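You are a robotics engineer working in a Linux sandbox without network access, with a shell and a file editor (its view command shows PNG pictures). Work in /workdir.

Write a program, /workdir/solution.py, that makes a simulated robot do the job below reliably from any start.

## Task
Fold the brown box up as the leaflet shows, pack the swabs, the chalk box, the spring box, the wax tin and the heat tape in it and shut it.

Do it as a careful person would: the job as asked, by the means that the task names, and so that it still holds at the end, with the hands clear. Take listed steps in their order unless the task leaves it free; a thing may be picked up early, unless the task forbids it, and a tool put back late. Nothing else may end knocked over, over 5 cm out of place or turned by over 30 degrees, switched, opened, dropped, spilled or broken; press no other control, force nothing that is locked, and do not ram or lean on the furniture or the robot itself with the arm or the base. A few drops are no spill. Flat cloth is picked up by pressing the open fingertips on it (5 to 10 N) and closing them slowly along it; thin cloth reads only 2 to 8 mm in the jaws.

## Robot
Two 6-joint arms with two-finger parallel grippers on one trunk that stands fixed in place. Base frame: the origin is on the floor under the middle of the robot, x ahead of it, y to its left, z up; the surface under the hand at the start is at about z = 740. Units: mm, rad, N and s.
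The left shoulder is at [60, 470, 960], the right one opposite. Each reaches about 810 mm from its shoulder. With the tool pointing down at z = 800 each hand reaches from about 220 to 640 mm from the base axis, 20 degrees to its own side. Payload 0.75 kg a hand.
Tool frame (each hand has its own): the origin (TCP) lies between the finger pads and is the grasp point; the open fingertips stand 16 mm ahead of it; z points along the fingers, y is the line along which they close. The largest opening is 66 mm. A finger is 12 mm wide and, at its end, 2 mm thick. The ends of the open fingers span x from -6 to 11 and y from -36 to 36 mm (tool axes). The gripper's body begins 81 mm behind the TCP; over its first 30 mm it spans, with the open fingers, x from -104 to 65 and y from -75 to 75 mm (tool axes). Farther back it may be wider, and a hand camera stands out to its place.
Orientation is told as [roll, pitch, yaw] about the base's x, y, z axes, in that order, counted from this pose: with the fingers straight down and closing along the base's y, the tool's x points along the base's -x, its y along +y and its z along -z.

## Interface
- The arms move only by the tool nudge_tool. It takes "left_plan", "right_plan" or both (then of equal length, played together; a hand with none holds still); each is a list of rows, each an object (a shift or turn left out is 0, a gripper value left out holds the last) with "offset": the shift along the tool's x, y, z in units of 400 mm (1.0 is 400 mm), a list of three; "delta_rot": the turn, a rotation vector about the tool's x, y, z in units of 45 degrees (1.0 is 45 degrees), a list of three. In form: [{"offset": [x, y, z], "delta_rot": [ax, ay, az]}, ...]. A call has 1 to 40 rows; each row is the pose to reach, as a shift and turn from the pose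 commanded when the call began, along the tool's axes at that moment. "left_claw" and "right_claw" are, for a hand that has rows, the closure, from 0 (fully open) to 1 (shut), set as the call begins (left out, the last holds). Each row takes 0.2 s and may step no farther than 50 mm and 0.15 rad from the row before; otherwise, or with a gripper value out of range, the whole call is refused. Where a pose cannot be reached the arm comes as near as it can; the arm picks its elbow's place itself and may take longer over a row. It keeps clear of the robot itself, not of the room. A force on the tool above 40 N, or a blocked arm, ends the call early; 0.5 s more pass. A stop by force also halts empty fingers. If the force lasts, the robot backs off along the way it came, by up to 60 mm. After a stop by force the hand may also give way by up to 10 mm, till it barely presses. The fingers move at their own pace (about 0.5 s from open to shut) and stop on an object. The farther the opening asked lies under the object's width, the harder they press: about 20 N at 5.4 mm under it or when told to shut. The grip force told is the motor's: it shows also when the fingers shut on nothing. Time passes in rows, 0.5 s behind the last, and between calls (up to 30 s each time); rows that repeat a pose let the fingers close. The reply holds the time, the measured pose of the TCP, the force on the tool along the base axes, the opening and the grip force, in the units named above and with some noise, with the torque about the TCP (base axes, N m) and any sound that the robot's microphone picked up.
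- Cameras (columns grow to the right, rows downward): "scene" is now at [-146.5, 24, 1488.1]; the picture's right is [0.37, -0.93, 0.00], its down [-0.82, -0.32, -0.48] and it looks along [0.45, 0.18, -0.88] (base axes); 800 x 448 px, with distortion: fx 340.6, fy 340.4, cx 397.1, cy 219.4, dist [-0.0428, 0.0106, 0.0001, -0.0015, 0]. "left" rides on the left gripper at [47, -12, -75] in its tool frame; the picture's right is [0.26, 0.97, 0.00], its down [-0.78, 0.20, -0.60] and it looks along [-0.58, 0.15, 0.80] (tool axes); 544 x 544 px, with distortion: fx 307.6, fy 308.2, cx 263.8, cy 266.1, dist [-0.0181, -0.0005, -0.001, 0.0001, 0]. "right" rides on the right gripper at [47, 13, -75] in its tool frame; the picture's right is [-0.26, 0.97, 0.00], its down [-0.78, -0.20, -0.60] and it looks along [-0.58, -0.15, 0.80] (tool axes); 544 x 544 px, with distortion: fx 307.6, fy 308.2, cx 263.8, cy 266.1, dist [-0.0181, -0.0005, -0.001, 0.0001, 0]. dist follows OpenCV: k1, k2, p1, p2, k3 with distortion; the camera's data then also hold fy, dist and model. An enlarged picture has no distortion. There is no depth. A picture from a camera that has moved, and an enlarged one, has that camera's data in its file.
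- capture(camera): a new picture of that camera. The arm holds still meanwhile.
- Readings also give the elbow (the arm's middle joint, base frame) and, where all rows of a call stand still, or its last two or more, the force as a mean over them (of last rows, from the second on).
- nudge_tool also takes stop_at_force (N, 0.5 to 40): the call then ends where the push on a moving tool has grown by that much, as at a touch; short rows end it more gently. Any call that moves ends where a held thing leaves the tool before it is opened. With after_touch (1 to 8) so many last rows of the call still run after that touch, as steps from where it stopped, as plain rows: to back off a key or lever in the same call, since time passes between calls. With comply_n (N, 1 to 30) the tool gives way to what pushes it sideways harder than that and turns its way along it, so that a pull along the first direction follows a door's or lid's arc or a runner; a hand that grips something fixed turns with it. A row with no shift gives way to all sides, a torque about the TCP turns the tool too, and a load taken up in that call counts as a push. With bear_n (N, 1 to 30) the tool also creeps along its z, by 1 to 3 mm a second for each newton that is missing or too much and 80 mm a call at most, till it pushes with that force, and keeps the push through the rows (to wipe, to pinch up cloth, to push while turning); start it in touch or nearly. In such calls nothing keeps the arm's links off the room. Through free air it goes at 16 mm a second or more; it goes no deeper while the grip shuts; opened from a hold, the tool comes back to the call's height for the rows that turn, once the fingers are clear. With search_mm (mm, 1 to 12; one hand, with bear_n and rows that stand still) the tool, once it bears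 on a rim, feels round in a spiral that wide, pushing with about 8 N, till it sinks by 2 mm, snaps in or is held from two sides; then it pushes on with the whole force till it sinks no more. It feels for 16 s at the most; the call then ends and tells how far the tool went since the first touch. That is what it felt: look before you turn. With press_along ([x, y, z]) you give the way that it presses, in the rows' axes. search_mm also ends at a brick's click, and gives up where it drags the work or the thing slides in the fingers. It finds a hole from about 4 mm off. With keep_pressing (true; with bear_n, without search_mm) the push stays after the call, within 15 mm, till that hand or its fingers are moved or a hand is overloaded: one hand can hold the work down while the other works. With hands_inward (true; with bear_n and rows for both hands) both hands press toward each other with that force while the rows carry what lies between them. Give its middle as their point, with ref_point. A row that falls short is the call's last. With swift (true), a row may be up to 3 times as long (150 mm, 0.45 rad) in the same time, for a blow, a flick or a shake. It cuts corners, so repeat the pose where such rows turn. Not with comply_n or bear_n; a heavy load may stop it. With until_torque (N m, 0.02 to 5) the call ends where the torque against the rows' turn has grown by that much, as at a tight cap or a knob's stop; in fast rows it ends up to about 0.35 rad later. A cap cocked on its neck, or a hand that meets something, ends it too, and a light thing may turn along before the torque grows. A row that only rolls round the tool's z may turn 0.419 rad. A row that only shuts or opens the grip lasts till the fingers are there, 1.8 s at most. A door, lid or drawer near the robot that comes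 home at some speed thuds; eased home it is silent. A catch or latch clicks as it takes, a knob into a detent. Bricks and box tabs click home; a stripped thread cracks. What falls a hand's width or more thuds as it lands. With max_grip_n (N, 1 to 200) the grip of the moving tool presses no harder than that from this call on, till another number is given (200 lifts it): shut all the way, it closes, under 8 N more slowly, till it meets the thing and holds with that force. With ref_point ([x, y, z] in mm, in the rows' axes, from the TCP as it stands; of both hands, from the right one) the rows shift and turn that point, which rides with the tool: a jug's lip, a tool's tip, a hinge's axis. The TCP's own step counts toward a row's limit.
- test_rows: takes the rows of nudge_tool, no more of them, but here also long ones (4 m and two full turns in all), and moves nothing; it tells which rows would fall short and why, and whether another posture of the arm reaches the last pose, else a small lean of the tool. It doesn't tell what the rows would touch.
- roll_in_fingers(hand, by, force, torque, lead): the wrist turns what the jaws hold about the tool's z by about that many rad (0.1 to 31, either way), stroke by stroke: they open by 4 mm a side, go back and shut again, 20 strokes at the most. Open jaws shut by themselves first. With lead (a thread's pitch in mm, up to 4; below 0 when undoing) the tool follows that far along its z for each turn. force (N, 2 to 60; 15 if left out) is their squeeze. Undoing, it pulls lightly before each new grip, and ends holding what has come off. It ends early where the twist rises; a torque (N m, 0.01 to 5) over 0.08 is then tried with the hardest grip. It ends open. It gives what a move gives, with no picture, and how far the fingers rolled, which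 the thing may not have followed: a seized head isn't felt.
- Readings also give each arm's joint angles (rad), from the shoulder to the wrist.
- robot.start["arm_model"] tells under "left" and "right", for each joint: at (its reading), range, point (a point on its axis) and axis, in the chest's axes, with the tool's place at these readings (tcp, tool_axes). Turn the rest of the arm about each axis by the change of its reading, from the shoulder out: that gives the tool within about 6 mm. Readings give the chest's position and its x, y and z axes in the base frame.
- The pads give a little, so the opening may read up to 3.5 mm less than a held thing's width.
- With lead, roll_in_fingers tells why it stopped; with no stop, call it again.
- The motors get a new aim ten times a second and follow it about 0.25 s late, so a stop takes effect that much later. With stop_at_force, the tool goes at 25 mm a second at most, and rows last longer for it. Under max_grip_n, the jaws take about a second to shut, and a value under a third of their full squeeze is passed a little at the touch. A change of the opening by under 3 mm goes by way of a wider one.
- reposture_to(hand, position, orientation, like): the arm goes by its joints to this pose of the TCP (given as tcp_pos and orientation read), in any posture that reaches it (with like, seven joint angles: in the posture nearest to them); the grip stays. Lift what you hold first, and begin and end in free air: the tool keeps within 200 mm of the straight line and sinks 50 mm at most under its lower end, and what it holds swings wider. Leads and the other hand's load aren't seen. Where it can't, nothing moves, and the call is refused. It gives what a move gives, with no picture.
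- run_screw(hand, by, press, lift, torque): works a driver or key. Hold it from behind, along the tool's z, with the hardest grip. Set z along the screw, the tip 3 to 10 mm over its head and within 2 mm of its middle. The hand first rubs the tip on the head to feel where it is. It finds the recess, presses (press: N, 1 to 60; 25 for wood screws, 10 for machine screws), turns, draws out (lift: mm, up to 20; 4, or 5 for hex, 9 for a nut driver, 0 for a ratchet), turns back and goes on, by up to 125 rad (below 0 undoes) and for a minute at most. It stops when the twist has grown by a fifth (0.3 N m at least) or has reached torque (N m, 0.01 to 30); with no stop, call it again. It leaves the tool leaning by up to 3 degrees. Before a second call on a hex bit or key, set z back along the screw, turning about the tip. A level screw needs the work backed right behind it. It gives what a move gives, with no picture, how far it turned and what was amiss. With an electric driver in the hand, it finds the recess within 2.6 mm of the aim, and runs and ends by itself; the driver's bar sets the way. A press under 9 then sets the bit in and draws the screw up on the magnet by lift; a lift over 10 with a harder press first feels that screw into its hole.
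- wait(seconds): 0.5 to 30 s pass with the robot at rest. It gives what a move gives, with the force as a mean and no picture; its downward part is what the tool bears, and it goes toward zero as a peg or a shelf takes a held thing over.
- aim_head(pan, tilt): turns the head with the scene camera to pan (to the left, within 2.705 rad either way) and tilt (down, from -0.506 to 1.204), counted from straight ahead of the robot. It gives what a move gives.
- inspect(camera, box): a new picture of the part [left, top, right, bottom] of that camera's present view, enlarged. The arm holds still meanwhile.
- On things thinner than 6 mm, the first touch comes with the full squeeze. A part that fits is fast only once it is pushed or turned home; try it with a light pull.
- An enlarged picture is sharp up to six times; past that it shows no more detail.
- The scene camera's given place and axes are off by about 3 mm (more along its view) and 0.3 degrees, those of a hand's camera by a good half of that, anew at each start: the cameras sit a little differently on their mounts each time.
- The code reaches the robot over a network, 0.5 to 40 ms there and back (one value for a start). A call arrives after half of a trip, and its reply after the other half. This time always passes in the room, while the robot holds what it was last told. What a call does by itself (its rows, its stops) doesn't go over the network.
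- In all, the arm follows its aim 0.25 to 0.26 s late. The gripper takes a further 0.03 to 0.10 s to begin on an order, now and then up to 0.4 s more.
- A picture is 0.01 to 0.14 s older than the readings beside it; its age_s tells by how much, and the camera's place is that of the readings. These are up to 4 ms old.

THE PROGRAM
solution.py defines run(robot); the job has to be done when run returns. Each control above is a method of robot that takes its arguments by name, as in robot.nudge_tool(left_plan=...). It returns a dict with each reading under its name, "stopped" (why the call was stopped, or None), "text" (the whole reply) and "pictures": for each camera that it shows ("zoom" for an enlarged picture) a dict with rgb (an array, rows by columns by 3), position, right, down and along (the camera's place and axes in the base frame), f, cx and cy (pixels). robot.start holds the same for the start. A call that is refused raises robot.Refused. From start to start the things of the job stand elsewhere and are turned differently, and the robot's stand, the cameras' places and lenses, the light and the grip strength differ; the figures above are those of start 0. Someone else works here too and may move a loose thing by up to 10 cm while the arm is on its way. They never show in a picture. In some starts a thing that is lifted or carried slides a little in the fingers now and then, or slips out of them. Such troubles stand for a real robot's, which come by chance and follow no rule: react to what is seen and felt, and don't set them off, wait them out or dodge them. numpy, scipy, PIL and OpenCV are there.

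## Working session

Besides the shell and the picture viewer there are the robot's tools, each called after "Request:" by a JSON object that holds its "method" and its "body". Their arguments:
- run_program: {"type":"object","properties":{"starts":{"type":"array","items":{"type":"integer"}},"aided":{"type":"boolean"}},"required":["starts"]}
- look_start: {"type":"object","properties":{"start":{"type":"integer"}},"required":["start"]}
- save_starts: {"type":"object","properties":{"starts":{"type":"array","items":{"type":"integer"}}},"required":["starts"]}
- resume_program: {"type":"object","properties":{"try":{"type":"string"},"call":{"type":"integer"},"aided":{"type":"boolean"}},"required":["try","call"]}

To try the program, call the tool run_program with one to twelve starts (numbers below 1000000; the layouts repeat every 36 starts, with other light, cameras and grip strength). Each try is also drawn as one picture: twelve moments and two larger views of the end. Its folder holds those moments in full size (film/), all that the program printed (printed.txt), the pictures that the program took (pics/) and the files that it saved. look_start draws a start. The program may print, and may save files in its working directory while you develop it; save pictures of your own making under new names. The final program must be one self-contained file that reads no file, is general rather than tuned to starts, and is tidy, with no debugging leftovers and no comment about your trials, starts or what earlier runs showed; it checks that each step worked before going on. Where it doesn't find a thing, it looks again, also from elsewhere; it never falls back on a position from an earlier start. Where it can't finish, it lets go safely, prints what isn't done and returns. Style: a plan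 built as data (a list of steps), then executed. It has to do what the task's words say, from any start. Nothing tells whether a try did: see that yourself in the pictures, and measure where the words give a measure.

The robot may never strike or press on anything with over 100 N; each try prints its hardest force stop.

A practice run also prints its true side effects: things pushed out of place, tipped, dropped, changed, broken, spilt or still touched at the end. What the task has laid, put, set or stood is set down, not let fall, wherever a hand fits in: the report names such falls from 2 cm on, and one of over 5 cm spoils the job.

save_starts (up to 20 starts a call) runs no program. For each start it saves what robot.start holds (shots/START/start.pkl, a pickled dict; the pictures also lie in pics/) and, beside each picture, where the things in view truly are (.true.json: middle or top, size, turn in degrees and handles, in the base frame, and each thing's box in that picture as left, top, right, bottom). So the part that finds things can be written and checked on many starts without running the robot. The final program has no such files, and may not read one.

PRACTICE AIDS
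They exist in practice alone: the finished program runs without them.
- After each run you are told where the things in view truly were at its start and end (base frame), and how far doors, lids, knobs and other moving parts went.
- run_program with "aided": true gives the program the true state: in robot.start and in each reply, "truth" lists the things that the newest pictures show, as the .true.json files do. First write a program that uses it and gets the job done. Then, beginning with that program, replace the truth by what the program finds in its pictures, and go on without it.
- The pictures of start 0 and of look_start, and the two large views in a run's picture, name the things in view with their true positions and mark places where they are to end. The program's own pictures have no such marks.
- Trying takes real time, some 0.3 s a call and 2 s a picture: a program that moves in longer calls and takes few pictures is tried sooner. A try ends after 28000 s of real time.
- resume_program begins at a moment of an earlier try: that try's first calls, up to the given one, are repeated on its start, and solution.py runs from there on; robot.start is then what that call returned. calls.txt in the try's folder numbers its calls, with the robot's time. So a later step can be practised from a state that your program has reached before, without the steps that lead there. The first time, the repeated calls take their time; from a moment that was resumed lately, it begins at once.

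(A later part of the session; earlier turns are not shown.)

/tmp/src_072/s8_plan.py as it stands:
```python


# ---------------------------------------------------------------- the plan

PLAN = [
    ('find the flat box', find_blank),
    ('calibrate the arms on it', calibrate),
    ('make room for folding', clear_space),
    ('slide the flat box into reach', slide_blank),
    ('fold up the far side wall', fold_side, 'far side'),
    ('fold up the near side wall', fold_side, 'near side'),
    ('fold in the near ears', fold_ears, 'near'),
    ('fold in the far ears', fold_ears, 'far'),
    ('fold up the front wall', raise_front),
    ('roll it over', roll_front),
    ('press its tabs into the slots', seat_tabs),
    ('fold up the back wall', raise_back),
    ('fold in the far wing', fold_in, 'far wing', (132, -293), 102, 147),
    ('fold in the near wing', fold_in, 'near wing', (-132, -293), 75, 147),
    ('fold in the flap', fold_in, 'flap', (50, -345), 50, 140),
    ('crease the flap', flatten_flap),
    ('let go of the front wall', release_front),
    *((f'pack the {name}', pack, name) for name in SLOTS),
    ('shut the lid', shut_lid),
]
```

```bash
cd /workdir && cat src/s5_fold.py
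```

```text
# ---------------------------------------------------------------- folding

SIDES_POSE = (414, -212, 0)        # here the right hand reaches both side walls
FRONT, BACK = ('front wall', 'wall top', 'inner wall'), ('back wall', 'lid', 'flap')


def easiest(arm, place, rot):
    """The tool axes, or the same with the fingers swapped, whichever twists the wrist less."""
    options = [(abs(q[5]), k) for k in (1, -1) for q in [arm.posture(place, rot * (k, k, 1))] if q is not None]
    if not options:
        raise Unreachable(f'the {arm.name} hand cannot reach {np.round(place)}')
    return rot * (min(options)[1], min(options)[1], 1)


def hover(job, arm, pose_for, width=OPEN, unsure=()):
    """Goes to pose_for() and measures the box from there; follows it if it has been moved meanwhile."""
    for _ in range(3):
        arm.travel(*pose_for(), width=width)
        if job.track(arm, unsure) < 15:
            return
    raise Failed('the box does not stay in its place')


def pin(job, arm, x, y, lean, toward, force=17, width=OPEN):
    """Holds a flat part of the box down with both fingertips, side by side across the box."""
    def pose(z):
        yaw = job.box.pose[2] + toward
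        return job.box.at(x, y, z), downward(yaw, lean, yaw)

    arm.work_with()
    if arm.push.any():
        if norm(arm.pose[0] - pose(CARD)[0]) < 25:
            return
        lift_off(arm)
    hover(job, arm, lambda: pose(80), width)
    arm.press(*pose(CARD + 5 * sind(lean)), force)


def lift_off(arm, height=80):
    arm.shift(Z * (TABLE + height - arm.aim[0][2]), speed=120, push=0 * Z)


def slide_blank(job, slack=14):
    """Slides the flat box, with two fingertips on its middle, to where the far side wall is in reach."""
    arm = job.right
    for _ in range(4):
        way = np.r_[SIDES_POSE[:2] - job.box.pose[:2], 0] - X * (8 + 0.9 * max(job.box.pose[2], 0))
        if abs(way[0]) < slack and abs(way[1]) < 2 * slack:
            return
        pin(job, arm, 0, -70, 0, 0, force=10)
        arm.shift(way, push=arm.push + 3 * unit(way))
        lift_off(arm)
        job.box.pose[:2] += way[:2]
        job.track(arm)
    raise Failed('the flat box does not slide into reach')


class Crease:
    """The right hand's work on an outer panel that is hinged to a part lying flat.

    Places are (out, up) from the crease; a roll tilts the hand about the crease, over the flat part.
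    """

    def __init__(self, job, name, spot, length):
        self.job, self.arm, self.name, self.spot, self.length = job, job.right, name, np.r_[spot, 0], length
        self.arm.work_with()
        self.side = 1
        self.side = np.sign(easiest(self.arm, self.at(0, 20), self.rot(0))[:, 1] @ self.out)

    @property
    def out(self):
        return self.job.box.rot @ PANELS[self.name][2]

    @property
    def angle(self):
        return self.job.box.angles[self.name]

    def at(self, out, up):
        return self.job.box.at(*self.spot) + self.out * out + Z * up

    def rot(self, roll):
        return frame(self.out * sind(roll) - Z * cosd(roll), self.side * (self.out * cosd(roll) + Z * sind(roll)))

    def pose(self, out, up, roll):
        return self.at(out, up), self.rot(roll)

    def measure(self, expected, *unknown):
        self.job.box.angles[self.name] = expected
        self.job.track(self.arm, (self.name,), unknown)

    def stroke(self, roll):
        """One fingertip holds the flat part down while the other takes the panel up by its edge."""
        arm, middle, flat = self.arm, self.length + 3 - OPEN / 2, self.angle < 6
        arm.work_with()
        arm.move(self.pose(middle + 3, 30, -2))
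        arm.press(*self.pose(middle, 1.8, -2), 24)
        arm.shift(-3 * self.out, width=28, push=arm.push - 4 * self.out, grip=13 if flat else 9)
        arm.work_with(-self.side * (arm.width / 2 + 1))
        heel = arm.aim[0] - self.out * (0 if flat else 4)
        arm.move((heel, self.rot(roll)), spin=22)
        self.job.wait(1)
        arm.stay(push=-5 * Z)
        arm.move((heel + 8 * Z, self.rot(0.6 * roll)), width=OPEN, push=0 * Z)
        arm.work_with()
        arm.move(self.pose(self.length - 25, 55, 0), grip=200, spin=40)
        self.measure(12 if flat else 31)

    def prise(self, enough, first_roll=22):
        """Raises the panel stroke by stroke till it stays above the angle `enough`."""
        hover(self.job, self.arm, lambda: self.pose(self.length - 25, 80, 0))
        for _ in range(9):
            if self.angle > enough:
                return
            self.stroke(first_roll if self.angle < 6 else 43)
        raise Failed(f'the {self.name} does not come up')

    def grip(self):
        """Takes the raised panel between the jaws; the working point is then on the crease."""
        arm, height = self.arm, self.length * sind(self.angle)
        if self.angle > 60:
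            up = self.length - 22
            arm.approach(self.pose(5, up, -10))
            arm.stay(width=0)
        else:
            out, up = self.length * cosd(self.angle) - 0.27 * height + 4, self.length - height + 3
            arm.work_with(self.side * (out / 2 + 5))
            arm.approach(self.pose(out + 11, 35, -15), self.pose(out + 3, 12, -15), self.pose(out, 3, -15), width=out + 11)
            arm.work_with()
            arm.stay(width=0)
            arm.move(self.pose(8, up, -10), speed=30)
        check(arm.width > 1, f'the {self.name} is not between the jaws')
        arm.work_with(z=up)

    def let_go(self):
        self.arm.work_with()
        self.arm.move(self.pose(-5, self.length - 5, 10), self.pose(-15, 90, 0), width=OPEN, spin=40, push=0 * Z)


def fold_side(job, name):
    """Raises a side wall, draws the box straight by it, and bends it far enough over to stay up."""
    slide_blank(job, 22)
    crease, arm = Crease(job, name, (PANELS[name][1][0], -40), 48.2), job.right
    crease.prise(24)
    crease.grip()
    job.box.pose = np.array(SIDES_POSE, float)
    arm.approach(crease.pose(0, 2.5, 0))
    arm.move(crease.pose(0, 2.5, 48), push=-6 * Z)
    job.wait(8)
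    arm.move(crease.pose(0, 2.5, 0), spin=40, push=0 * Z)
    crease.let_go()
    crease.measure(78)
    check(crease.angle > 65, f'the {name} does not stay up')


def hold_blank(job, name):
    """The left hand holds the front flap down, out of the way of the work on this panel."""
    if not job.left.push.any():
        slide_blank(job, 22)
    pin(job, job.left, 58 if 'near' in name else -40, 180, 35, -90)


def square_up(job, name):
    """Presses a side wall inward with the shut fingertips, so far that it springs back to a right angle."""
    hold_blank(job, name)
    crease, arm = Crease(job, name, PANELS[name][1][:2], 48.2), job.right

    def pose(angle):
        return crease.pose(41 * cosd(angle) + 4 * sind(angle), 1.5 + 41 * sind(angle) - 1.5 * cosd(angle), 0)

    hover(job, arm, lambda: crease.pose(22, 85, 0), width=0)
    for force in (22, 23, 26):
        arm.approach(crease.pose(22, 85, 0), crease.pose(22, 42, 0))
        arm.move(*[pose(angle) for angle in np.linspace(85, 153, 7)], speed=40)
        arm.stay(push=-force * Z - 5 * crease.out)
        job.wait(5)
        arm.move(pose(120), crease.pose(-10, 85, 0), push=0 * Z)
        crease.measure(90, *(name.replace('side', ear) for ear in ('front ear', 'back ear')))
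        if crease.angle > 88.5:
            return
    raise Failed(f'the {name} does not stay upright')


def fold_ear(job, name):
    """Takes an upright ear between the jaws and turns it inward about its crease, so far that it stays square."""
    arm, (across, along), over, rest = job.right, np.sign(PANELS[name][1][:2]), 157, 91

    def pose(angle, up=25):
        way = job.box.rot @ (-across * sind(angle), along * cosd(angle), 0)
        return job.box.at(108 * across, 93.2 * along, up) + 44 * way, frame(way * 0.18 - Z, across * np.cross(way, Z))

    hold_blank(job, name)
    start = job.box.angles[name]
    arm.work_with()
    hover(job, arm, lambda: pose(start, 85), width=38)
    arm.approach(pose(start))
    arm.stay(width=0)
    check(arm.width > 1, f'the {name} is not between the jaws')
    arm.move(*[pose(angle) for angle in np.linspace(start, over, 12)], spin=42)
    job.wait(5 if across < 0 else 10)
    check(arm.width > 1, f'the {name} has slipped from the jaws')
    arm.move(*[pose(angle) for angle in np.linspace(over - 10, rest, 5)], spin=42)
    job.box.angles[name] = rest
    arm.move(pose(rest, 85), width=38, speed=90)
    if along > 0:
        arm.shift(-90 * Y, speed=150)


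def on_front(job, front, top, inner, lean, depth=13):
    """The left hand's pose with a fingertip on the outside of the inner wall, `depth` from its edge."""
    total = front + top + inner
    chain = ((48, front), (6.8, front + top), (45.3, total), (-depth, max(total, 114 - lean)), (CARD / 2, total - 90))
    y, z = sum(length * np.array([cosd(angle), sind(angle)]) for length, angle in chain)
    return job.box.at(0, 96.6 + y, max(CARD / 2 + z, 3)), downward(job.box.pose[2], lean, job.box.pose[2] - 90)


def slide_box(job, pose):
    """The right hand slides the box to the pose and goes on holding its floor down."""
    arm = job.right
    pin(job, arm, 0, -62, 35, 90, force=20, width=36)
    for _ in range(3):
        before, (place, rot) = job.box, arm.aim
        if norm(pose - before.pose) < 10:
            return
        job.box = Box(pose, before.angles)
        spin = job.box.rot @ before.rot.T
        goal = job.box.at(0, 0) + spin @ (place - before.at(0, 0))
        arm.stay(push=-10 * Z)
        arm.move((goal, spin @ rot), push=-10 * Z + 3 * unit(goal - place), speed=50)
        arm.accept_place()
        arm.stay(push=-20 * Z)
        job.track()
    check(norm(pose - job.box.pose) < 20, 'the box does not slide to its place')


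def raise_front(job):
    """Prises up the edge of the inner wall; the shut left fingers go under it and take the front wall up."""
    arm = job.left
    job.park(arm)
    if job.box.angles['front wall'] < 6:
        Crease(job, 'wall top', (-15, 148), 48.7).prise(9.5, first_roll=36)
    slide_box(job, job.packing_pose - 160 * Y)
    start, top, inner = (job.box.angles[name] for name in FRONT)
    arm.work_with(-2)
    hover(job, arm, lambda: (job.box.at(0, 230, 70), on_front(job, 0, 0, 0, 42)[1]), width=0)
    place, rot = on_front(job, start, top, inner, 42)
    arm.approach((place + 25 * job.box.rot[:, 1], rot))
    arm.move((place, rot), speed=30, push=-4 * job.box.rot[:, 1])
    arm.move(*[on_front(job, front, top + 6, inner + 6, 42) for front in np.linspace(start + 10, 90, 9)], speed=45)
    job.wait(2)
    arm.move(*[on_front(job, front, top, inner, 36) for front in (70, 50, 35)], speed=80, push=0 * Z)
    job.box.angles['front wall'] = 48
    job.track(arm, ('front wall', 'wall top'))
    arm.shift(170 * Y + 40 * Z, speed=150)
    check(job.box.angles['front wall'] > 30, 'the front wall does not stay up')


def roll_front(job):
    """One left finger rolls the inner wall over the ears; then the jaws press it against them."""
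    slide_box(job, job.packing_pose)
    arm, ahead, width = job.left, job.box.rot[:, 1], 50
    arm.work_with(-width / 2 - 1)
    hover(job, arm, lambda: (job.box.at(0, 190, 100), on_front(job, 0, 0, 0, 25)[1]), width, FRONT)
    start, top, inner = (job.box.angles[name] for name in FRONT)
    arm.approach(on_front(job, start - 10, top, inner, 25))
    arm.move(*[on_front(job, front, top + 6, inner + 6, 25, 17) for front in np.linspace(start, 90, 5)],
             speed=45, push=-2 * ahead)
    arm.move(*[on_front(job, 90, bend, inner + 13, 32 - bend / 4, 15) for bend in np.linspace(top + 12, 90, 7)],
             speed=30, push=-4 * Z - 2 * ahead)
    arm.move(*[on_front(job, 90, 90, bend, 12 - bend / 6, 16 - bend / 8) for bend in (25, 35, 45, 55, 65, 70)],
             speed=30, push=-8 * Z + 2 * ahead)
    arm.work_with()
    for lean in (0, 9, 0, 12, 0, 14, 0):
        arm.move((job.box.at(0, 92, 13), on_front(job, 0, 0, 0, lean)[1]), width=0, push=0 * Z)
        if arm.width < 11 and not lean:
            break
    check(5 < arm.width < 11, 'the inner wall does not lie against the ears')
    arm.stay(push=-4 * Z)
    job.box.angles.update(zip(FRONT, (90, 70, 110)))


def seat_tabs(job):
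    """While the left jaws hold the double wall shut, the right fingertips press its top and so the tabs home."""
    arm = job.right

    def pose(z):
        return job.box.at(-80, 91, z), downward(job.box.pose[2] + 90, 27, job.box.pose[2])

    lift_off(arm, 100)
    arm.travel(job.box.at(-80, -30, 100), pose(0)[1], width=0)
    hover(job, arm, lambda: pose(80), width=0)
    arm.press(*pose(54), 22)
    job.left.stay(width=0, grip=6)
    job.left.stay(width=OPEN, grip=200, push=0 * Z)
    lift_off(arm, 100)
    arm.shift(-130 * Y, speed=120)
    lift_off(job.left, 100)
    check(job.sounds.count('click') >= 2, 'the tabs have not clicked home')
    job.box.angles.update({'wall top': 82, 'inner wall': 98, 'near side': 89, 'far side': 89})
```

```bash
cd /workdir && cat src/s6_lid.py src/s8_plan.py; cat dev/hooks.py dev/e1.py; cat mk.sh dev/lg.sh dev/dryall.sh
```

```text
# ---------------------------------------------------------------- the lid

def on_back(job, back, lid, flap=None, lean=42, depth=13):
    """The right hand's pose with the fingertips on the outside of the flap or else the lid, `depth` from its edge."""
    chain = [(48.2, back), (175, back + lid)] + ([] if flap is None else [(39.5, back + lid + flap)])
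    total = chain[-1][1]
    chain += [(-depth, max(total, 114 - lean)), (CARD / 2, total - 90)]
    y, z = sum(length * np.array([cosd(angle), sind(angle)]) for length, angle in chain)
    return job.box.at(0, -96.6 - y, max(CARD / 2 + z, 3)), downward(job.box.pose[2], lean, job.box.pose[2] + 90)


def hold_front(job):
    """The left jaws take the finished front wall and press it on the table."""
    arm = job.left

    def pose(z):
        return job.box.at(0, 93.2, z), downward(job.box.pose[2])

    if not arm.push.any():
        arm.work_with()
        hover(job, arm, lambda: pose(85), width=40)
        arm.press(*pose(CARD), 14)
        arm.stay(width=0)
        check(5 < arm.width < 12, 'the front wall is not between the jaws')


def raise_back(job):
    """Prises up the edge of the flap, and with the fingertips under it takes the lid and the back wall up."""
    arm = job.right
    hold_front(job)
    Crease(job, 'flap', (0, -327.5), 39.5).prise(20)
    flap, ahead = job.box.angles['flap'], job.box.rot[:, 1]
    arm.work_with(2)
    place, rot = on_back(job, 0, 0, flap)
    arm.move((place - 30 * ahead + 50 * Z, rot), width=0)
    arm.approach((place - 25 * ahead, rot))
    arm.move((place, rot), speed=30, push=2 * ahead)
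    arm.move(*[on_back(job, back, min(back, 10), flap) for back in range(5, 91, 5)], speed=110, push=0 * Z)
    job.wait(2)
    arm.move(*[on_back(job, back, 0, flap) for back in range(90, 24, -5)], speed=140)
    job.box.angles.update({'back wall': 35, 'lid': 8})
    job.track(arm, BACK, BACK[:1])


def fold_in(job, name, spot, pointing, over):
    """Takes a panel of the raised lid at a spot, the fingers pointing along it, and turns it in to the angle `over`."""
    arm, rest = job.right, 0.65 * over - 12

    def pose(angle, back=0):
        rot, shift = job.box.bent(name, angle).frames()[name]
        along = rot @ (cosd(pointing), sind(pointing), 0)
        return rot @ np.r_[spot, CARD / 2] + shift - back * along, frame(along, cosd(pointing) * rot[:, 2])

    hold_front(job)
    arm.work_with()
    start = max(job.box.angles[name], 20)
    arm.travel(*pose(start, 70), width=OPEN)
    job.track(arm, BACK, BACK[:1])
    arm.approach(pose(start, 50), pose(start), width=40)
    arm.stay(width=0)
    check(arm.width > 1, f'the {name} is not between the jaws')
    arm.move(*[pose(angle) for angle in np.linspace(start, over, 12)], spin=42)
    job.wait(6)
    check(arm.width > 1, f'the {name} has slipped from the jaws')
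    arm.move(*[pose(angle) for angle in np.linspace(over - 10, rest, 5)], spin=42)
    job.box.angles[name] = rest
    arm.stay(width=30)
    arm.move(pose(rest, 110), speed=90)
    job.track(arm, (*BACK, name), BACK[:1])


def flatten_flap(job):
    """One finger turns the flap on toward the lid; then the jaws press the two flat together."""
    arm, width = job.right, 50

    def pose(angle, back=0):
        frames = job.box.bent('flap', angle).frames()
        (rot, shift), lid = frames['flap'], frames['lid'][0]
        along = lid @ (cosd(70), sind(70), 0)
        return rot @ (0, -355, 0) + shift - back * along, frame(along, lid[:, 2])

    hold_front(job)
    arm.work_with(width / 2)
    start = job.box.angles['flap']
    arm.shift(-100 * job.box.rot[:, 1], speed=120)
    arm.travel(*pose(start, 70), width=width)
    arm.approach(pose(start, 10))
    arm.move(*[pose(angle) for angle in np.linspace(start, 145, 6)], speed=30)
    arm.stay(width=0)
    job.wait(2)
    arm.stay(width=width)
    arm.move(pose(100), pose(90, 70))
    job.box.angles['flap'] = 100
    job.track(arm, BACK, BACK[:1])


def release_front(job):
    """The left hand lets go of the front wall."""
    arm = job.left
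    arm.accept_place()
    arm.stay(push=0 * Z)
    arm.stay(width=40)
    lift_off(arm, 100)


def from_front(job, y, z):
    """The left hand's pose with both fingertips side by side along the front wall, pointing in over it."""
    yaw = job.box.pose[2]
    return job.box.at(0, y, z), downward(yaw + 90, 42, yaw - 90)


def shut_lid(job):
    """The right hand swings the lid over and presses it home; the left holds the box till the wings are inside."""
    arm, other = job.right, job.left
    other.work_with()
    hover(job, other, lambda: from_front(job, 110, 100))
    back, lid = job.box.angles['back wall'], job.box.angles['lid']

    def on_lid(total):
        bend = max(total - 90, lid + np.clip((total - back - lid) / 3, 0, 20))
        return on_back(job, total - bend, bend, lean=np.clip(104 - total, 42, 40 + total), depth=25)

    other.press(*from_front(job, 86, 54), 24)
    other.stay(push=-13 * Z)
    arm.work_with(2)
    place, rot = on_lid(back + lid - 8)
    arm.travel(place - 90 * job.box.rot[:, 1] + 30 * Z, rot, width=0)
    arm.approach((place, rot))
    arm.move(*[on_lid(total) for total in np.linspace(back + lid, 147, 20)], speed=110)
    other.move(from_front(job, 92, 62), from_front(job, 140, 100), push=0 * Z)
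    arm.move(*[on_lid(total) for total in (155, 164, 170, 175, 181)], speed=35)
    job.wait(8)
    arm.move(on_lid(170), on_lid(150))
    job.box.angles.update({'back wall': 90, 'lid': 90, 'near wing': 88, 'far wing': 88})
    job.park(arm)
    job.track(other, unknown=('lid',))
    check(job.box.angles['lid'] > 84, 'the lid does not stay shut')
    job.park(other)


# ---------------------------------------------------------------- the plan

ATTEMPTS = 4
Step = namedtuple('Step', 'text action arguments panels', defaults=((), ()))      # `panels` are those that it bends


def fold_step(text, action, panel):
    return Step(f'{text} the {panel}', action, (panel,), (panel,))


PLAN = [
    Step('find the flat box and calibrate the arms on it', calibrate),
    Step('make room for folding', clear_space),
    Step('slide the flat box into reach', slide_blank),
    fold_step('fold up', fold_side, 'far side'),
    fold_step('fold up', fold_side, 'near side'),
    fold_step('square', square_up, 'near side'),
    fold_step('fold in', fold_ear, 'near back ear'),
    fold_step('fold in', fold_ear, 'near front ear'),
    fold_step('square', square_up, 'far side'),
    fold_step('fold in', fold_ear, 'far back ear'),
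    fold_step('fold in', fold_ear, 'far front ear'),
    Step('fold up the front wall', raise_front, (), FRONT),
    Step('roll it over', roll_front, (), FRONT),
    Step('press its tabs into the slots', seat_tabs),
    Step('fold up the back wall', raise_back, (), BACK),
    Step('fold in the far wing', fold_in, ('far wing', (132, -293), 102, 147), (*BACK, 'far wing')),
    Step('fold in the near wing', fold_in, ('near wing', (-132, -293), 75, 147), (*BACK, 'near wing')),
    Step('fold in the flap', fold_in, ('flap', (50, -345), 50, 140), BACK),
    Step('crease the flap', flatten_flap, (), BACK),
    Step('let go of the front wall', release_front),
    *(Step(f'pack the {name}', pack, (name,)) for name in SLOTS),
    Step('shut the lid', shut_lid, (), BACK[:2]),
]


def stand_back(job):
    """Lets go of everything safely and parks both arms."""
    for arm in (job.busy, job.other(job.busy)):
        with suppress(Failed):
            arm.draw_back()
    for arm in sorted(job.arms, key=lambda hand: bool(hand.load)):
        if arm.load:
            unload(job, arm)
        job.park(arm)


def carry_out(job, step):
    """Does a step; after a failure it stands back, looks at the box anew and tries again."""
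    for attempt in range(ATTEMPTS):
        try:
            if attempt:
                stand_back(job)
            if attempt and job.box:
                job.track(unknown=step.panels)
            return step.action(job, *step.arguments)
        except Failed as failure:
            print(f'Could not {step.text}: {failure}.')
    raise Failed(step.text)


def run(robot):
    job = Job(robot)
    for number, step in enumerate(PLAN):
        try:
            carry_out(job, step)
        except Failed:
            with suppress(Failed):
                stand_back(job)
            print('Not done:', '; '.join(step.text for step in PLAN[number:]) + '.')
            return
    print('Done: the box is folded, packed and shut.')
# ---- DEV
import builtins
def print(*a,**k):
    with open('log.txt','a') as f: builtins.print(*a,file=f)
    if str(a[0]).startswith(('FAILED','Not','DONE','Could')) or 'DRY' in globals(): builtins.print(' '.join(map(str,a))[:150+900*('DRY' in globals())])
import sys,pickle,os,re; sys.path.insert(0,'/workdir/dev')
from vis0 import true_box
np.set_printoptions(precision=1,suppress=True,linewidth=200)
SHORT={'right side':'nS','left side':'fS','front wall':'FW','back wall':'BW','wall top':'WT','inner wall':'IW','right front ear':'nF','left front ear':'fF','right back ear':'nB','left back ear':'fB','lid':'lid','lid flap':'flap','right lid wing':'nW','left lid wing':'fW'}
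class D: n=0; t=0; truth=[]; ang={}; snaps=[]; log=[]; views=[]; box=None; verbose=False; things={}; shown={}; steps=0
def tstr(full=False):
    if D.box is None: return ''
    return 'B%.0f,%.0f,%.0f,%.0f t%d '%(*D.box['centre'],wrap(D.box['yaw']+180),D.box['tilt'])+' '.join('%s=%.0f'%(k,v) for k,v in D.ang.items() if (abs(v)>1.5 if full else abs(v-D.shown.get(k,0))>1.5) and not D.shown.update({k:v}))
def st(tag,a): print(D.n,'%.0f'%D.t,tag,a.name[0],'e',a.pose[0]-a.aim[0],'z%.1f'%(a.pose[0][2]-740),'w',a.width,'F',np.round(a.force).astype(int),tstr())
class Spy:
    def __init__(s,robot): s.r=robot; s.start=robot.start; s.Refused=robot.Refused; s.note(robot.start)
    def note(s,r):
        D.t=r.get('time_s',D.t)
        if r.get('truth'):
            D.truth=r['truth']; D.ang={}
            for t in r['truth']:
                D.things[t['name']]=t
                if t['name']=='brown box': D.box=t
            for k,v in SHORT.items():
                for t in r['truth']:
                    if t['name'][10:]==k: D.ang[v]=t['now']
    def __getattr__(s,name):
        def f(**k):
            r=getattr(s.r,name)(**k); D.n+=1; s.note(r); D.last=r
            ex=[l for l in r.get('text','').split('\n') if re.search('sound|heard|short|click',l)]
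            if r.get('stopped') or ex: print('!!',D.n,str(r.get('stopped'))[:90],str(ex)[:200])
            return r
        return f
Arm.strain=0
_play0=Arm._play
def _play1(a,*p,**k):
    try: _play0(a,*p,**k)
    finally:
        D.log.append((D.n,a.name,a.q,a.goal,a.order,a.heading,a.force,a.width,a.run,a.push,a.strain,a.lost))
        if D.verbose:
            f=sys._getframe(1)
            while f.f_code.co_name in('move','stay','swing','travel','approach','settle','press','shift'): g=f; f=f.f_back
            st(f'{f.f_code.co_name}+{f.f_lineno-f.f_code.co_firstlineno}',a)
Arm._play=_play1
_look0=Rig.look
def _look1(*p,**k): v=_look0(*p,**k); D.views.append(v); return v
Rig.look=_look1
def tile(im,tag):
    s=min(533/im.shape[1],299/im.shape[0]); im=cv2.resize(im,None,fx=s,fy=s,interpolation=cv2.INTER_AREA)[:299,:533]; o=np.zeros((299,533,3),np.uint8); o[:im.shape[0],:im.shape[1]]=im
    cv2.putText(o,tag,(4,14),0,.5,(255,0,0),1,cv2.LINE_AA); D.snaps.append(o)
    k=(len(D.snaps)-1)//9; S=D.snaps[k*9:]; S=S+[o*0]*(-len(S)%3)
    cv2.imwrite(f'snaps{k}.jpg',np.vstack([np.hstack(S[i:i+3]) for i in range(0,len(S),3)])[...,::-1])
def snap(job,tag,P=None,span=133,cam='scene'):
    if cam=='scene':
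        u,v=job.overview.project(P); u=np.clip(u,span/2,799-span/2); v=np.clip(v,span*.28,447-span*.28)
        im=job.call('inspect',camera='scene',box=[int(u-span/2),int(v-span*.28),int(u+span/2),int(v+span*.28)])['pictures']['zoom']['rgb']
    else: im=job.call('capture',camera=cam)['pictures'][cam]['rgb'][40:400]
    tile(im,tag); 
def draw(v,box):
    im=np.clip(v.rgb,0,255).astype(np.uint8)
    for P,c in((v.edges,(255,0,0)),(v.silhouette(box)[1],(0,0,255))):
        for p in P: cv2.circle(im,tuple(np.round(p).astype(int).tolist()),1,c,-1)
    return im
class _P(pickle.Pickler):
    def persistent_id(s,o):
        if isinstance(o,Spy): return 'spy'
        if isinstance(o,type) and globals().get(o.__name__) is o and o.__module__==Arm.__module__: return o.__name__
def save(job,name):
    _P(open(name+'.pkl','wb')).dump((job,D.n,D.log,D.steps)); print('CHECKPOINT',name,D.n,'%.0f'%D.t,tstr(True))
def load(robot,path):
    spy=Spy(robot) if robot else None
    class U(pickle.Unpickler):
        def persistent_load(s,k): return spy if k=='spy' else globals()[k]
    job,D.n,D.log,D.steps=U(open('/workdir/runs/'+path+'.pkl','rb')).load(); return job
_track0=Job.track
def _track1(job,arm=None,unsure=(),unknown=()):
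    n=len(D.views); b0=Box(job.box.pose,job.box.angles)
    try: return _track0(job,arm,unsure,unknown)
    finally:
        V=D.views[n:]
        print(D.n,'%.0f'%D.t,'track',job.box.pose,' '.join('%s=%.0f/%.0f'%(''.join(w[0] for w in k.split()),job.box.angles[k],D.ang.get(MINE[k],np.nan)) for k in dict.fromkeys((*unknown,*unsure))),*[v.votes(job.box) for v in V],'|',tstr())
        if 'DRY' not in globals():
            pickle.dump(dict(views=[dict(jpg=cv2.imencode('.jpg',v.rgb.clip(0,255).astype(np.uint8),[1,96])[1],f=v.f,c=v.centre,place=v.place,axes=v.axes,given=v.given,camera=v.camera) for v in V],before=vars(b0),after=vars(job.box),truth={k:D.ang.get(v) for k,v in MINE.items()},unsure=unsure,unknown=unknown),open(f'tr{D.n:03d}.pkl','wb'))
        del D.views[:]
Job.track=_track1
MINE={k.replace('right','near').replace('left','far').replace('lid ',''):v for k,v in SHORT.items()}
_find0=Thing.find
def _find1(t,v,area):
    r=_find0(t,v,area); T=D.things.get(t.name)
    print(D.n,'find',t.name,v.camera,r and t.pose,'%.2f'%t.score,T and (T['centre'],T['yaw'],T['tilt']))
    return r
Thing.find=_find1
def steps(job,plan,upto=99):
    job.robot.note(job.robot.start)
    for k,step in list(enumerate(plan))[D.steps:upto]:
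        try: carry_out(job,step)
        except Failed as e:
            print('FAILED',k,e,tstr(True)); save(job,'fail')
            with suppress(Failed): stand_back(job)
            return
        D.steps=k+1; save(job,f'c{k+1}')
    print('DONE',tstr(True))
def run(robot):
    job=Job(Spy(robot)); D.verbose=1
    steps(job,PLAN)
cd /workdir; cat src/s*.py dev/hooks.py dev/e1.py > solution.py
# lg.sh run from_ckpt nlines
awk "/CHECKPOINT $2 /{f=1} f" /workdir/runs/$1/log.txt | sed -E 's/\[ +/[/g; s/ +\]/]/g; s/  +/ /g; s/,74[12],/,/; s/ t0//' | cut -c1-${4:-150} | head -$3
cd /workdir; for s in ${@:-$(seq 0 35)}; do echo $s; done | OMP_NUM_THREADS=1 xargs -P2 -I{} sh -c 'python3 dev/dry.py {} v >/tmp/dry{}.txt 2>/tmp/dry{}.err'
for s in ${@:-$(seq 0 35)}; do echo "$s: $(grep -E '^PLAN' /tmp/dry$s.txt | sed -E "s/PLAN (..).*\] (None|\('(.)[a-z]*', \(([0-9]+), ([0-9])).*/\1:\3\4.\5/" | tr '\n' ' ') $(grep -hE 'FAILED|dry ok' /tmp/dry$s.txt) $(grep -E 'DRY|Error' /tmp/dry$s.err | grep -v 'grip+' | cut -c1-90| uniq | head -3)"; done
```

```bash
cd /workdir && cat src/s7_things.py; ls dev; cat dev/ld.py dev/ed.py
```

```text
# ---------------------------------------------------------------- finding the things

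COMPASS = np.array([(cosd(a), sind(a)) for a in range(0, 360, 10)])


class Thing:
    """A thing to pack.  Boxes are known by their hue, round things by their rims; `pose` is x, y, yaw."""

    def __init__(self, name, size, hues=None, hole=None):
        self.name, self.hues, self.hole, self.pose = name, hues, hole, None
        self.length, self.width, self.height = size
        self.round = hues is None

    def outline(self, pose=None, z=0.0):
        x, y, yaw = self.pose if pose is None else pose
        ring = COMPASS if self.round else np.clip(1.6 * COMPASS, -1, 1)
        return np.c_[ring * (self.length, self.width) / 2, np.full(len(ring), z)] @ turn(Z, yaw).T + (x, y, TABLE)

    def find(self, view, area):
        """Takes the pose in which the view shows the thing inside the polygon `area`; tells whether it does."""
        low, high = area.min(0) - 50, area.max(0) + 50
        cells = np.stack(np.meshgrid(np.arange(low[0], high[0]), np.arange(low[1], high[1])), -1)
        layers = view.from_above(np.dstack([view.warm, view.green, view.light]), cells, TABLE + self.height)
        allowed = cv2.fillConvexPoly(np.zeros(cells.shape[:2], np.uint8), (area - low).astype(np.int32), 1) > 0
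        pose = (self._by_rim if self.round else self._by_hue)(view, cells, allowed, *layers.transpose(2, 0, 1))
        if pose is not None:
            yaw = 0 if self.pose is None else self.pose[2]
            self.pose = np.r_[pose[:2], yaw + (0 if self.round else wrap(pose[2] - yaw, 180))]
        return pose is not None

    def _by_hue(self, view, cells, allowed, warm, green, light):
        hue = np.degrees(np.arctan2(green, warm))
        coloured = (np.hypot(warm, green) > 0.2) & (hue > self.hues[0]) & (hue < self.hues[1]) & (light > 0.25)
        count, blobs = cv2.connectedComponents(cv2.dilate(coloured.astype(np.uint8), np.ones((7, 7))))
        found = []
        for points in (cells[coloured & (blobs == k)] for k in range(1, count)):
            if not 150 < len(points) < 4000:
                continue
            middle, sides, angle = cv2.minAreaRect(points.astype(np.float32))
            seen = np.sort(points @ COMPASS.T, axis=0)[-3]

            def errors(values):
                corners = np.vstack([self.outline(values[:3], z) for z in (0, self.height)])
                shadow = view.on_plane(view.project(corners), TABLE + self.height)[:, :2]
                return np.r_[(shadow @ COMPASS.T).max(0) + values[3] - seen, 2 * values[3]]

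            for yaw in (angle, angle + 90):
                fit = least_squares(errors, [*middle, yaw, 0], loss='soft_l1', max_nfev=25)
                if map_coordinates(allowed, (fit.x[:2] - cells[0, 0])[::-1, None], order=0)[0]:
                    found.append((fit.cost, *fit.x[:3]))
        self.score = min(found)[0] if found else -1
        return np.array(min(found)[1:]) if found and min(found)[0] < 30 else None

    def _by_rim(self, view, cells, allowed, warm, green, light):
        def around(layer, radius):
            layer = cv2.GaussianBlur(layer, (0, 0), 1.2)
            return np.array([np.roll(layer, -np.round(radius * way).astype(int), (1, 0)) for way in COMPASS[::2]])

        if self.hole:
            red = light * np.exp(warm / 2)
            step = np.sort(around(red, self.hole / 2 + 3) - around(red, self.hole / 2 - 3), axis=0)
            allowed = allowed & (np.sort(around(warm, (self.hole + self.width) / 4), axis=0)[2] > 0.35)
        else:
            step = np.sort(around(light, self.width / 2 - 3) - around(light, self.width / 2 + 2), axis=0)
            allowed = allowed & (np.sort(around(np.hypot(warm, green), self.width / 2 - 3), axis=0)[-2] < 0.25)
        score = step[1:10].mean(0) * allowed
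        self.score = score.max()
        return np.r_[cells[score > 0.9 * score.max()].mean(0), 0] if score.max() > 0.11 else None


def things_to_pack():
    things = (Thing('swabs', (85, 34, 20), hues=(90, 150)), Thing('chalk box', (62, 40, 18), hues=(14.5, 45)),
              Thing('spring box', (55, 40, 20), hues=(-45, -10)), Thing('wax tin', (50, 50, 20)),
              Thing('heat tape', (52, 52, 19), hole=24))
    return {thing.name: thing for thing in things}


def survey(job):
    """Views of the whole table: first from the head, then from the left hand at several places."""
    for arm in job.arms:
        job.park(arm)
    for right, left in ((-150, 400), (-560, 0)):
        yield job.close_up(block((250, 720), (right, left), (TABLE, TABLE)))
    for y in (300, 120, -20):
        place = np.array([370, y, TABLE + 210])
        job.left.travel(place, downward(bearing(job.left, place)), width=OPEN)
        yield job.look(job.left)


def find_things(job, *names):
    """Searches the table for the things."""
    missing = [job.things[name] for name in names]
    for view in survey(job):
        missing = [thing for thing in missing if not thing.find(view, job.table)]
        if not missing:
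            return
    raise Failed(f'the {missing[0].name} is nowhere to be seen')


def spot_nearby(job, arm, thing):
    """Looks for the thing about where it was, from the hand and else from the head."""
    area = thing.pose[:2] + 120 * COMPASS
    return (thing.find(job.look(arm), area)
            or thing.find(job.close_up(np.c_[area, np.full(len(area), TABLE)]), area))


# ---------------------------------------------------------------- carrying the things

SLOTS = {'swabs': (-5, 22, -82), 'chalk box': (56, 31, 0), 'spring box': (-48, -49, -90), 'wax tin': (36, -48, -75),
         'heat tape': (-60, 25, 0)}
GRIPS = [(tilt, flip) for tilt in (0, 12, 22, 30, 37) for flip in (0, 180)]
GRIP_DEPTH = 7
Load = namedtuple('Load', 'thing grip outline')


def holding(pose, grip, up=0, back=0):
    """The hand's pose with this grip on a thing at the pose; or `up` above it, or `back` along the fingers."""
    (x, y, yaw), (tilt, flip) = pose, grip
    rot = downward(yaw + flip, tilt, yaw)
    return (x, y, TABLE + 11 + tilt / 25 + up) - back * rot[:, 2], rot


def effort(arm, pose, grip, walls=None):
    """How hard it is for the arm to take a thing from the pose or to set it down there."""
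    low = arm.posture(*holding(pose, grip))
    high = None if low is None else arm.posture(*holding(pose, grip, up=70))
    if high is None:
        return np.inf
    hull = arm.hull_at(low)
    room = min(room_around(hull), walls.query(hull)[0].min() - 12 if walls else 10)
    return np.exp(6 * (0.7 - high[2])) + (low[5] / 2.4) ** 6 + low[3] ** 4 / 4 + max(0, 10 - room) / 2


def plan_carry(job, thing, goals, into_box):
    """The easiest arm, grip and turn of the grip about the thing that take it to one of the goals, and that goal."""
    best, plan, walls = 9, None, cKDTree(job.box.surface())
    for arm in job.arms:
        arm.work_with(z=-GRIP_DEPTH)
        for grip in GRIPS[:6] if into_box else GRIPS:
            cost, twist = min((effort(arm, thing.pose + twist * Z, grip, walls) + grip[0] / 25, twist)
                              for twist in range(0, 360, 15 if thing.round else 180))
            for price, goal in goals:
                total = cost + price + (cost + price < best and effort(arm, goal, grip, None if into_box else walls))
                if total < best:
                    best, plan = total, (arm, grip, twist, goal)
    return plan


class Space:
    """The room on the table for a thing, between the other things and the points `taken`."""

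    def __init__(self, job, thing, taken):
        others = [other.outline() for other in job.things.values() if other is not thing and other.pose is not None]
        self.job, self.thing, self.taken = job, thing, cKDTree(np.vstack([taken, *others])[:, :2])

    def room(self, pose):
        outline = self.thing.outline(pose)[:, :2]
        to_edge = min(cv2.pointPolygonTest(self.job.table, tuple(point), True) for point in outline[::2])
        return min(self.taken.query(outline)[0].min(), to_edge + 8, 45)

    def free_places(self):
        """Poses with room for the fingers too, each with a price for being far off or cramped."""
        places = []
        for spot in block((290, 590), (-150, 330), (0, 0)):
            distance = min(norm((spot - shoulder)[:2]) for shoulder in SHOULDER.values())
            for pose in (spot + bearing(arm, spot) * Z for arm in self.job.arms):
                room = self.room(pose)
                if room > 26:
                    places.append((distance / 150 - room / 25, tuple(pose)))
        return sorted(places)

    def best_slide(self, heading):
        """The free way back against the heading that gains most in nearness and room."""
        start, ways = self.thing.pose, []
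        for angle in range(-75, 76, 15):
            for length in range(10, 101, 10):
                way = -length * turn(Z, heading + angle)[:, 0]
                room = self.room(start + way)
                if room < 8:
                    break
                ways.append((length * cosd(angle) + 3 * min(room, 28), tuple(way)))
        check(ways, f'there is no room to move the {self.thing.name}')
        return np.array(max(ways)[1])


def take(job, thing, goals, into_box=False):
    """Picks the thing up with a grip that suits one of the goals.  Returns arm, grip and goal, or None if none does."""
    for _ in range(4):
        plan, before = plan_carry(job, thing, goals, into_box), thing.pose
        if not plan:
            return None
        arm, grip, twist, goal = plan
        job.park(job.other(arm))
        arm.travel(*holding(thing.pose + twist * Z, grip, back=75), width=OPEN)
        if not spot_nearby(job, arm, thing):
            find_things(job, thing.name)
        elif norm(thing.pose - before) < 18:
            pose = thing.pose + twist * Z
            arm.approach(holding(pose, grip, back=25), holding(pose, grip), width=thing.width + 16, speed=70)
            arm.stay(width=0)
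            tcp, rot = forward(arm.name, arm.q + arm.offsets)
            if not abs(arm.width - thing.width) < 6:
                arm.stay(width=OPEN)
            arm.move(holding(pose, grip, up=65), speed=80)
            if abs(arm.width - thing.width) < 6:
                arm.load, thing.pose = Load(thing, grip, (thing.outline() - tcp) @ rot), None
                return arm, grip, goal
    raise Failed(f'the {thing.name} cannot be picked up')


def set_down(arm, pose, level):
    """Lowers the held thing onto a surface `level` above the table and lets go."""
    thing, grip, _ = arm.load
    check(abs(arm.width - thing.width) < 6, f'the {thing.name} has slipped from the fingers')
    arm.approach(holding(pose, grip, up=65), holding(pose, grip, up=level + 24))
    arm.move(holding(pose, grip, up=level - 1.5), speed=30, push=-2 * Z)
    held = abs(arm.width - thing.width) < 6
    arm.stay(width=thing.width + 9)
    arm.load, thing.pose = None, np.array(pose, float)
    arm.move(holding(pose, grip, up=8, back=70), speed=80, push=0 * Z)
    check(held, f'the {thing.name} has slipped from the fingers')


def draw_nearer(job, thing):
    """Slides a thing that no grip reaches toward an arm, with the fingertips on its top."""
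    before = thing.pose
    arm = job.left if norm((before - SHOULDER['left'])[:2]) < 718 else job.right
    heading = bearing(arm, before)
    rot = downward(heading, 42, heading)
    job.park(job.other(arm))
    arm.work_with()
    arm.travel(np.r_[before[:2], TABLE + 30] - 60 * rot[:, 2], rot, width=OPEN)
    if spot_nearby(job, arm, thing) and norm(thing.pose - before) < 18:
        way = Space(job, thing, job.box.surface()).best_slide(heading)
        arm.stay(width=14)
        arm.press(np.r_[thing.pose[:2], TABLE + thing.height + 3], rot, 6)
        arm.shift(way, push=arm.push + 2 * unit(way), speed=45)
        arm.accept_place()
        arm.shift(20 * Z - 60 * rot[:, 2], push=0 * Z)
        thing.pose = thing.pose + way
    find_things(job, thing.name)


def put_aside(job, thing, taken):
    """Moves the thing to a free place on the table that is easy to reach."""
    plan = take(job, thing, Space(job, thing, taken).free_places())
    if not plan:
        return draw_nearer(job, thing)
    arm, grip, goal = plan
    arm.travel(*holding(goal, grip, up=65))
    set_down(arm, goal, 0)


def unload(job, arm):
    """Sets what the hand still holds down on a free place of the table."""
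    thing, grip, _ = arm.load
    if abs(arm.width - thing.width) < 6:
        arm.work_with(z=-GRIP_DEPTH)
        places = [(price, np.add(place, twist * Z)) for price, place in Space(job, thing, job.box.surface()).free_places()
                  for twist in (0, 180)]
        check(places, f'there is no room for the {thing.name}')
        goal = min(places, key=lambda option: option[0] + effort(arm, option[1], grip))[1]
        arm.travel(*holding(goal, grip, up=65))
        set_down(arm, goal, 0)
    arm.load = None


def swept_area(job):
    """Points on the table that the box and the left fingers will pass over while it is folded."""
    stations, (x, y, _) = [job.box.pose, (*SIDES_POSE[:2], job.box.pose[2]), SIDES_POSE], job.packing_pose
    points = [Box(pose).rims()[::4] for a, b in zip(stations, stations[1:]) for pose in np.linspace(a, b, 9)]
    return np.vstack(points + [block((x - 130, x + 125), (-300, y + 115), (0, 0))])


def clear_space(job):
    """Moves those things aside that lie where the box is to be folded."""
    find_things(job, *job.things)
    taken = swept_area(job)
    near = cKDTree(taken[:, :2])
    for _ in range(5):
        in_way = [thing for thing in job.things.values() if near.query(thing.outline()[:, :2])[0].min() < 15]
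        if not in_way:
            return
        for thing in sorted(in_way, key=lambda thing: -thing.pose[1]):
            put_aside(job, thing, taken)
        find_things(job, *job.things)
    raise Failed('things lie in the way')


def pack(job, name):
    """Sets the thing into its slot in the box; first nearer on the table, if no one grip suits both places."""
    thing, (x, y, yaw) = job.things[name], SLOTS[name]

    def slot(twist):
        return np.r_[job.box.at(x, y)[:2], job.box.pose[2] + yaw + twist]

    if thing.pose is None:
        find_things(job, name)
    for _ in range(6):
        plan = take(job, thing, [(0, slot(0)), (0, slot(180))], into_box=True)
        if plan:
            break
        put_aside(job, thing, job.box.surface())
    check(plan, f'there is no way to pack the {name}')
    arm, grip, twist = *plan[:2], plan[2][2] - slot(0)[2]
    hover(job, arm, lambda: holding(slot(twist), grip, up=70), width=None)
    set_down(arm, slot(twist), CARD)
    if not spot_nearby(job, arm, thing):
        find_things(job, name)
    check(norm(thing.pose[:2] - slot(0)[:2]) < 14, f'the {name} does not lie in its place')
__pycache__
arm0.py
arm1.py
base0.py
dbg.py
dry.py
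dryall.sh
e1.py
ed.py
exp.py
hooks.py
ik1.py
ld.py
lg.sh
old_square.py
plot.py
pp.py
rect.png
showlog.py
t1.py
t2.py
t3.py
vis0.py
"""from ld import * : the solution's names plus picture loaders"""
import sys,os,json,glob,pickle
os.makedirs('/tmp/dry',exist_ok=True)
_src=''.join(open(f).read() for f in sorted(glob.glob('/workdir/src/s*.py')))+open('/workdir/dev/hooks.py').read()
DRY=True
exec(compile(_src,'/tmp/dry/sol.py','exec'),globals()); open('/tmp/dry/sol.py','w').write(_src)
print=builtins.print
def pic(f):
    p=json.load(open(f[:-4]+'.json')); p['rgb']=cv2.imread(f)[...,::-1]; return p
def view(f): return View(pic(f),'scene' if 'scene' in f or 'zoom' in f else 'left' if 'left' in f else 'right')
def sheet(ims,path='/tmp/a.jpg',h=300,W=1800):
    ims=[cv2.resize(np.clip(i,0,255).astype(np.uint8),None,fx=min(h/i.shape[0],W/i.shape[1]),fy=min(h/i.shape[0],W/i.shape[1]),interpolation=cv2.INTER_AREA) for i in ims]
    rows=[np.zeros((h,W,3),np.uint8)]; x=0
    for i in ims:
        if x+i.shape[1]>W: rows.append(rows[0]*0); x=0
        rows[-1][:min(h,i.shape[0]),x:x+i.shape[1]]=i[:h]; x+=i.shape[1]
    cv2.imwrite(path,np.vstack(rows)[...,::-1])
def masks(v):
    im=v.rgb*0.6; im[v.card]+=(90,0,0); im[v.table]+=(0,0,90)
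    im=np.ascontiguousarray(np.clip(im,0,255).astype(np.uint8))
    for p in v.edges: cv2.circle(im,tuple(np.round(p).astype(int).tolist()),1,(0,255,0),-1)
    return im
def rec(f):
    r=pickle.load(open(f,'rb')); V=[]
    for d in r['views']:
        g=d['given']; v=View(dict(position=g[0],right=g[1][:,0],down=g[1][:,1],along=g[1][:,2],f=d['f'],cx=d['c'][0],cy=d['c'][1],rgb=unblur(cv2.imdecode(d['jpg'],1),max(.8,d['f']/900))),d['camera'])
        v.place,v.axes=d['place'],d['axes']; V.append(v)
    r['views']=V; r['before']=Box(**r['before']); r['after']=Box(**r['after']); return r
def unblur(im,s): im=im.astype(np.float32); return np.clip(2*im-cv2.GaussianBlur(im,(0,0),s),0,255)
def edit(f,*pairs):
    s=open(f).read()
    for a,b in zip(pairs[::2],pairs[1::2]):
        assert s.count(a)==1,(f,a,s.count(a)); s=s.replace(a,b)
    open(f,'w').write(s)
def between(f,a,b,new):
    s=open(f).read(); i=s.index(a); j=len(s) if b is None else s.index(b,i+1)
    open(f,'w').write(s[:i]+new+s[j:])
```

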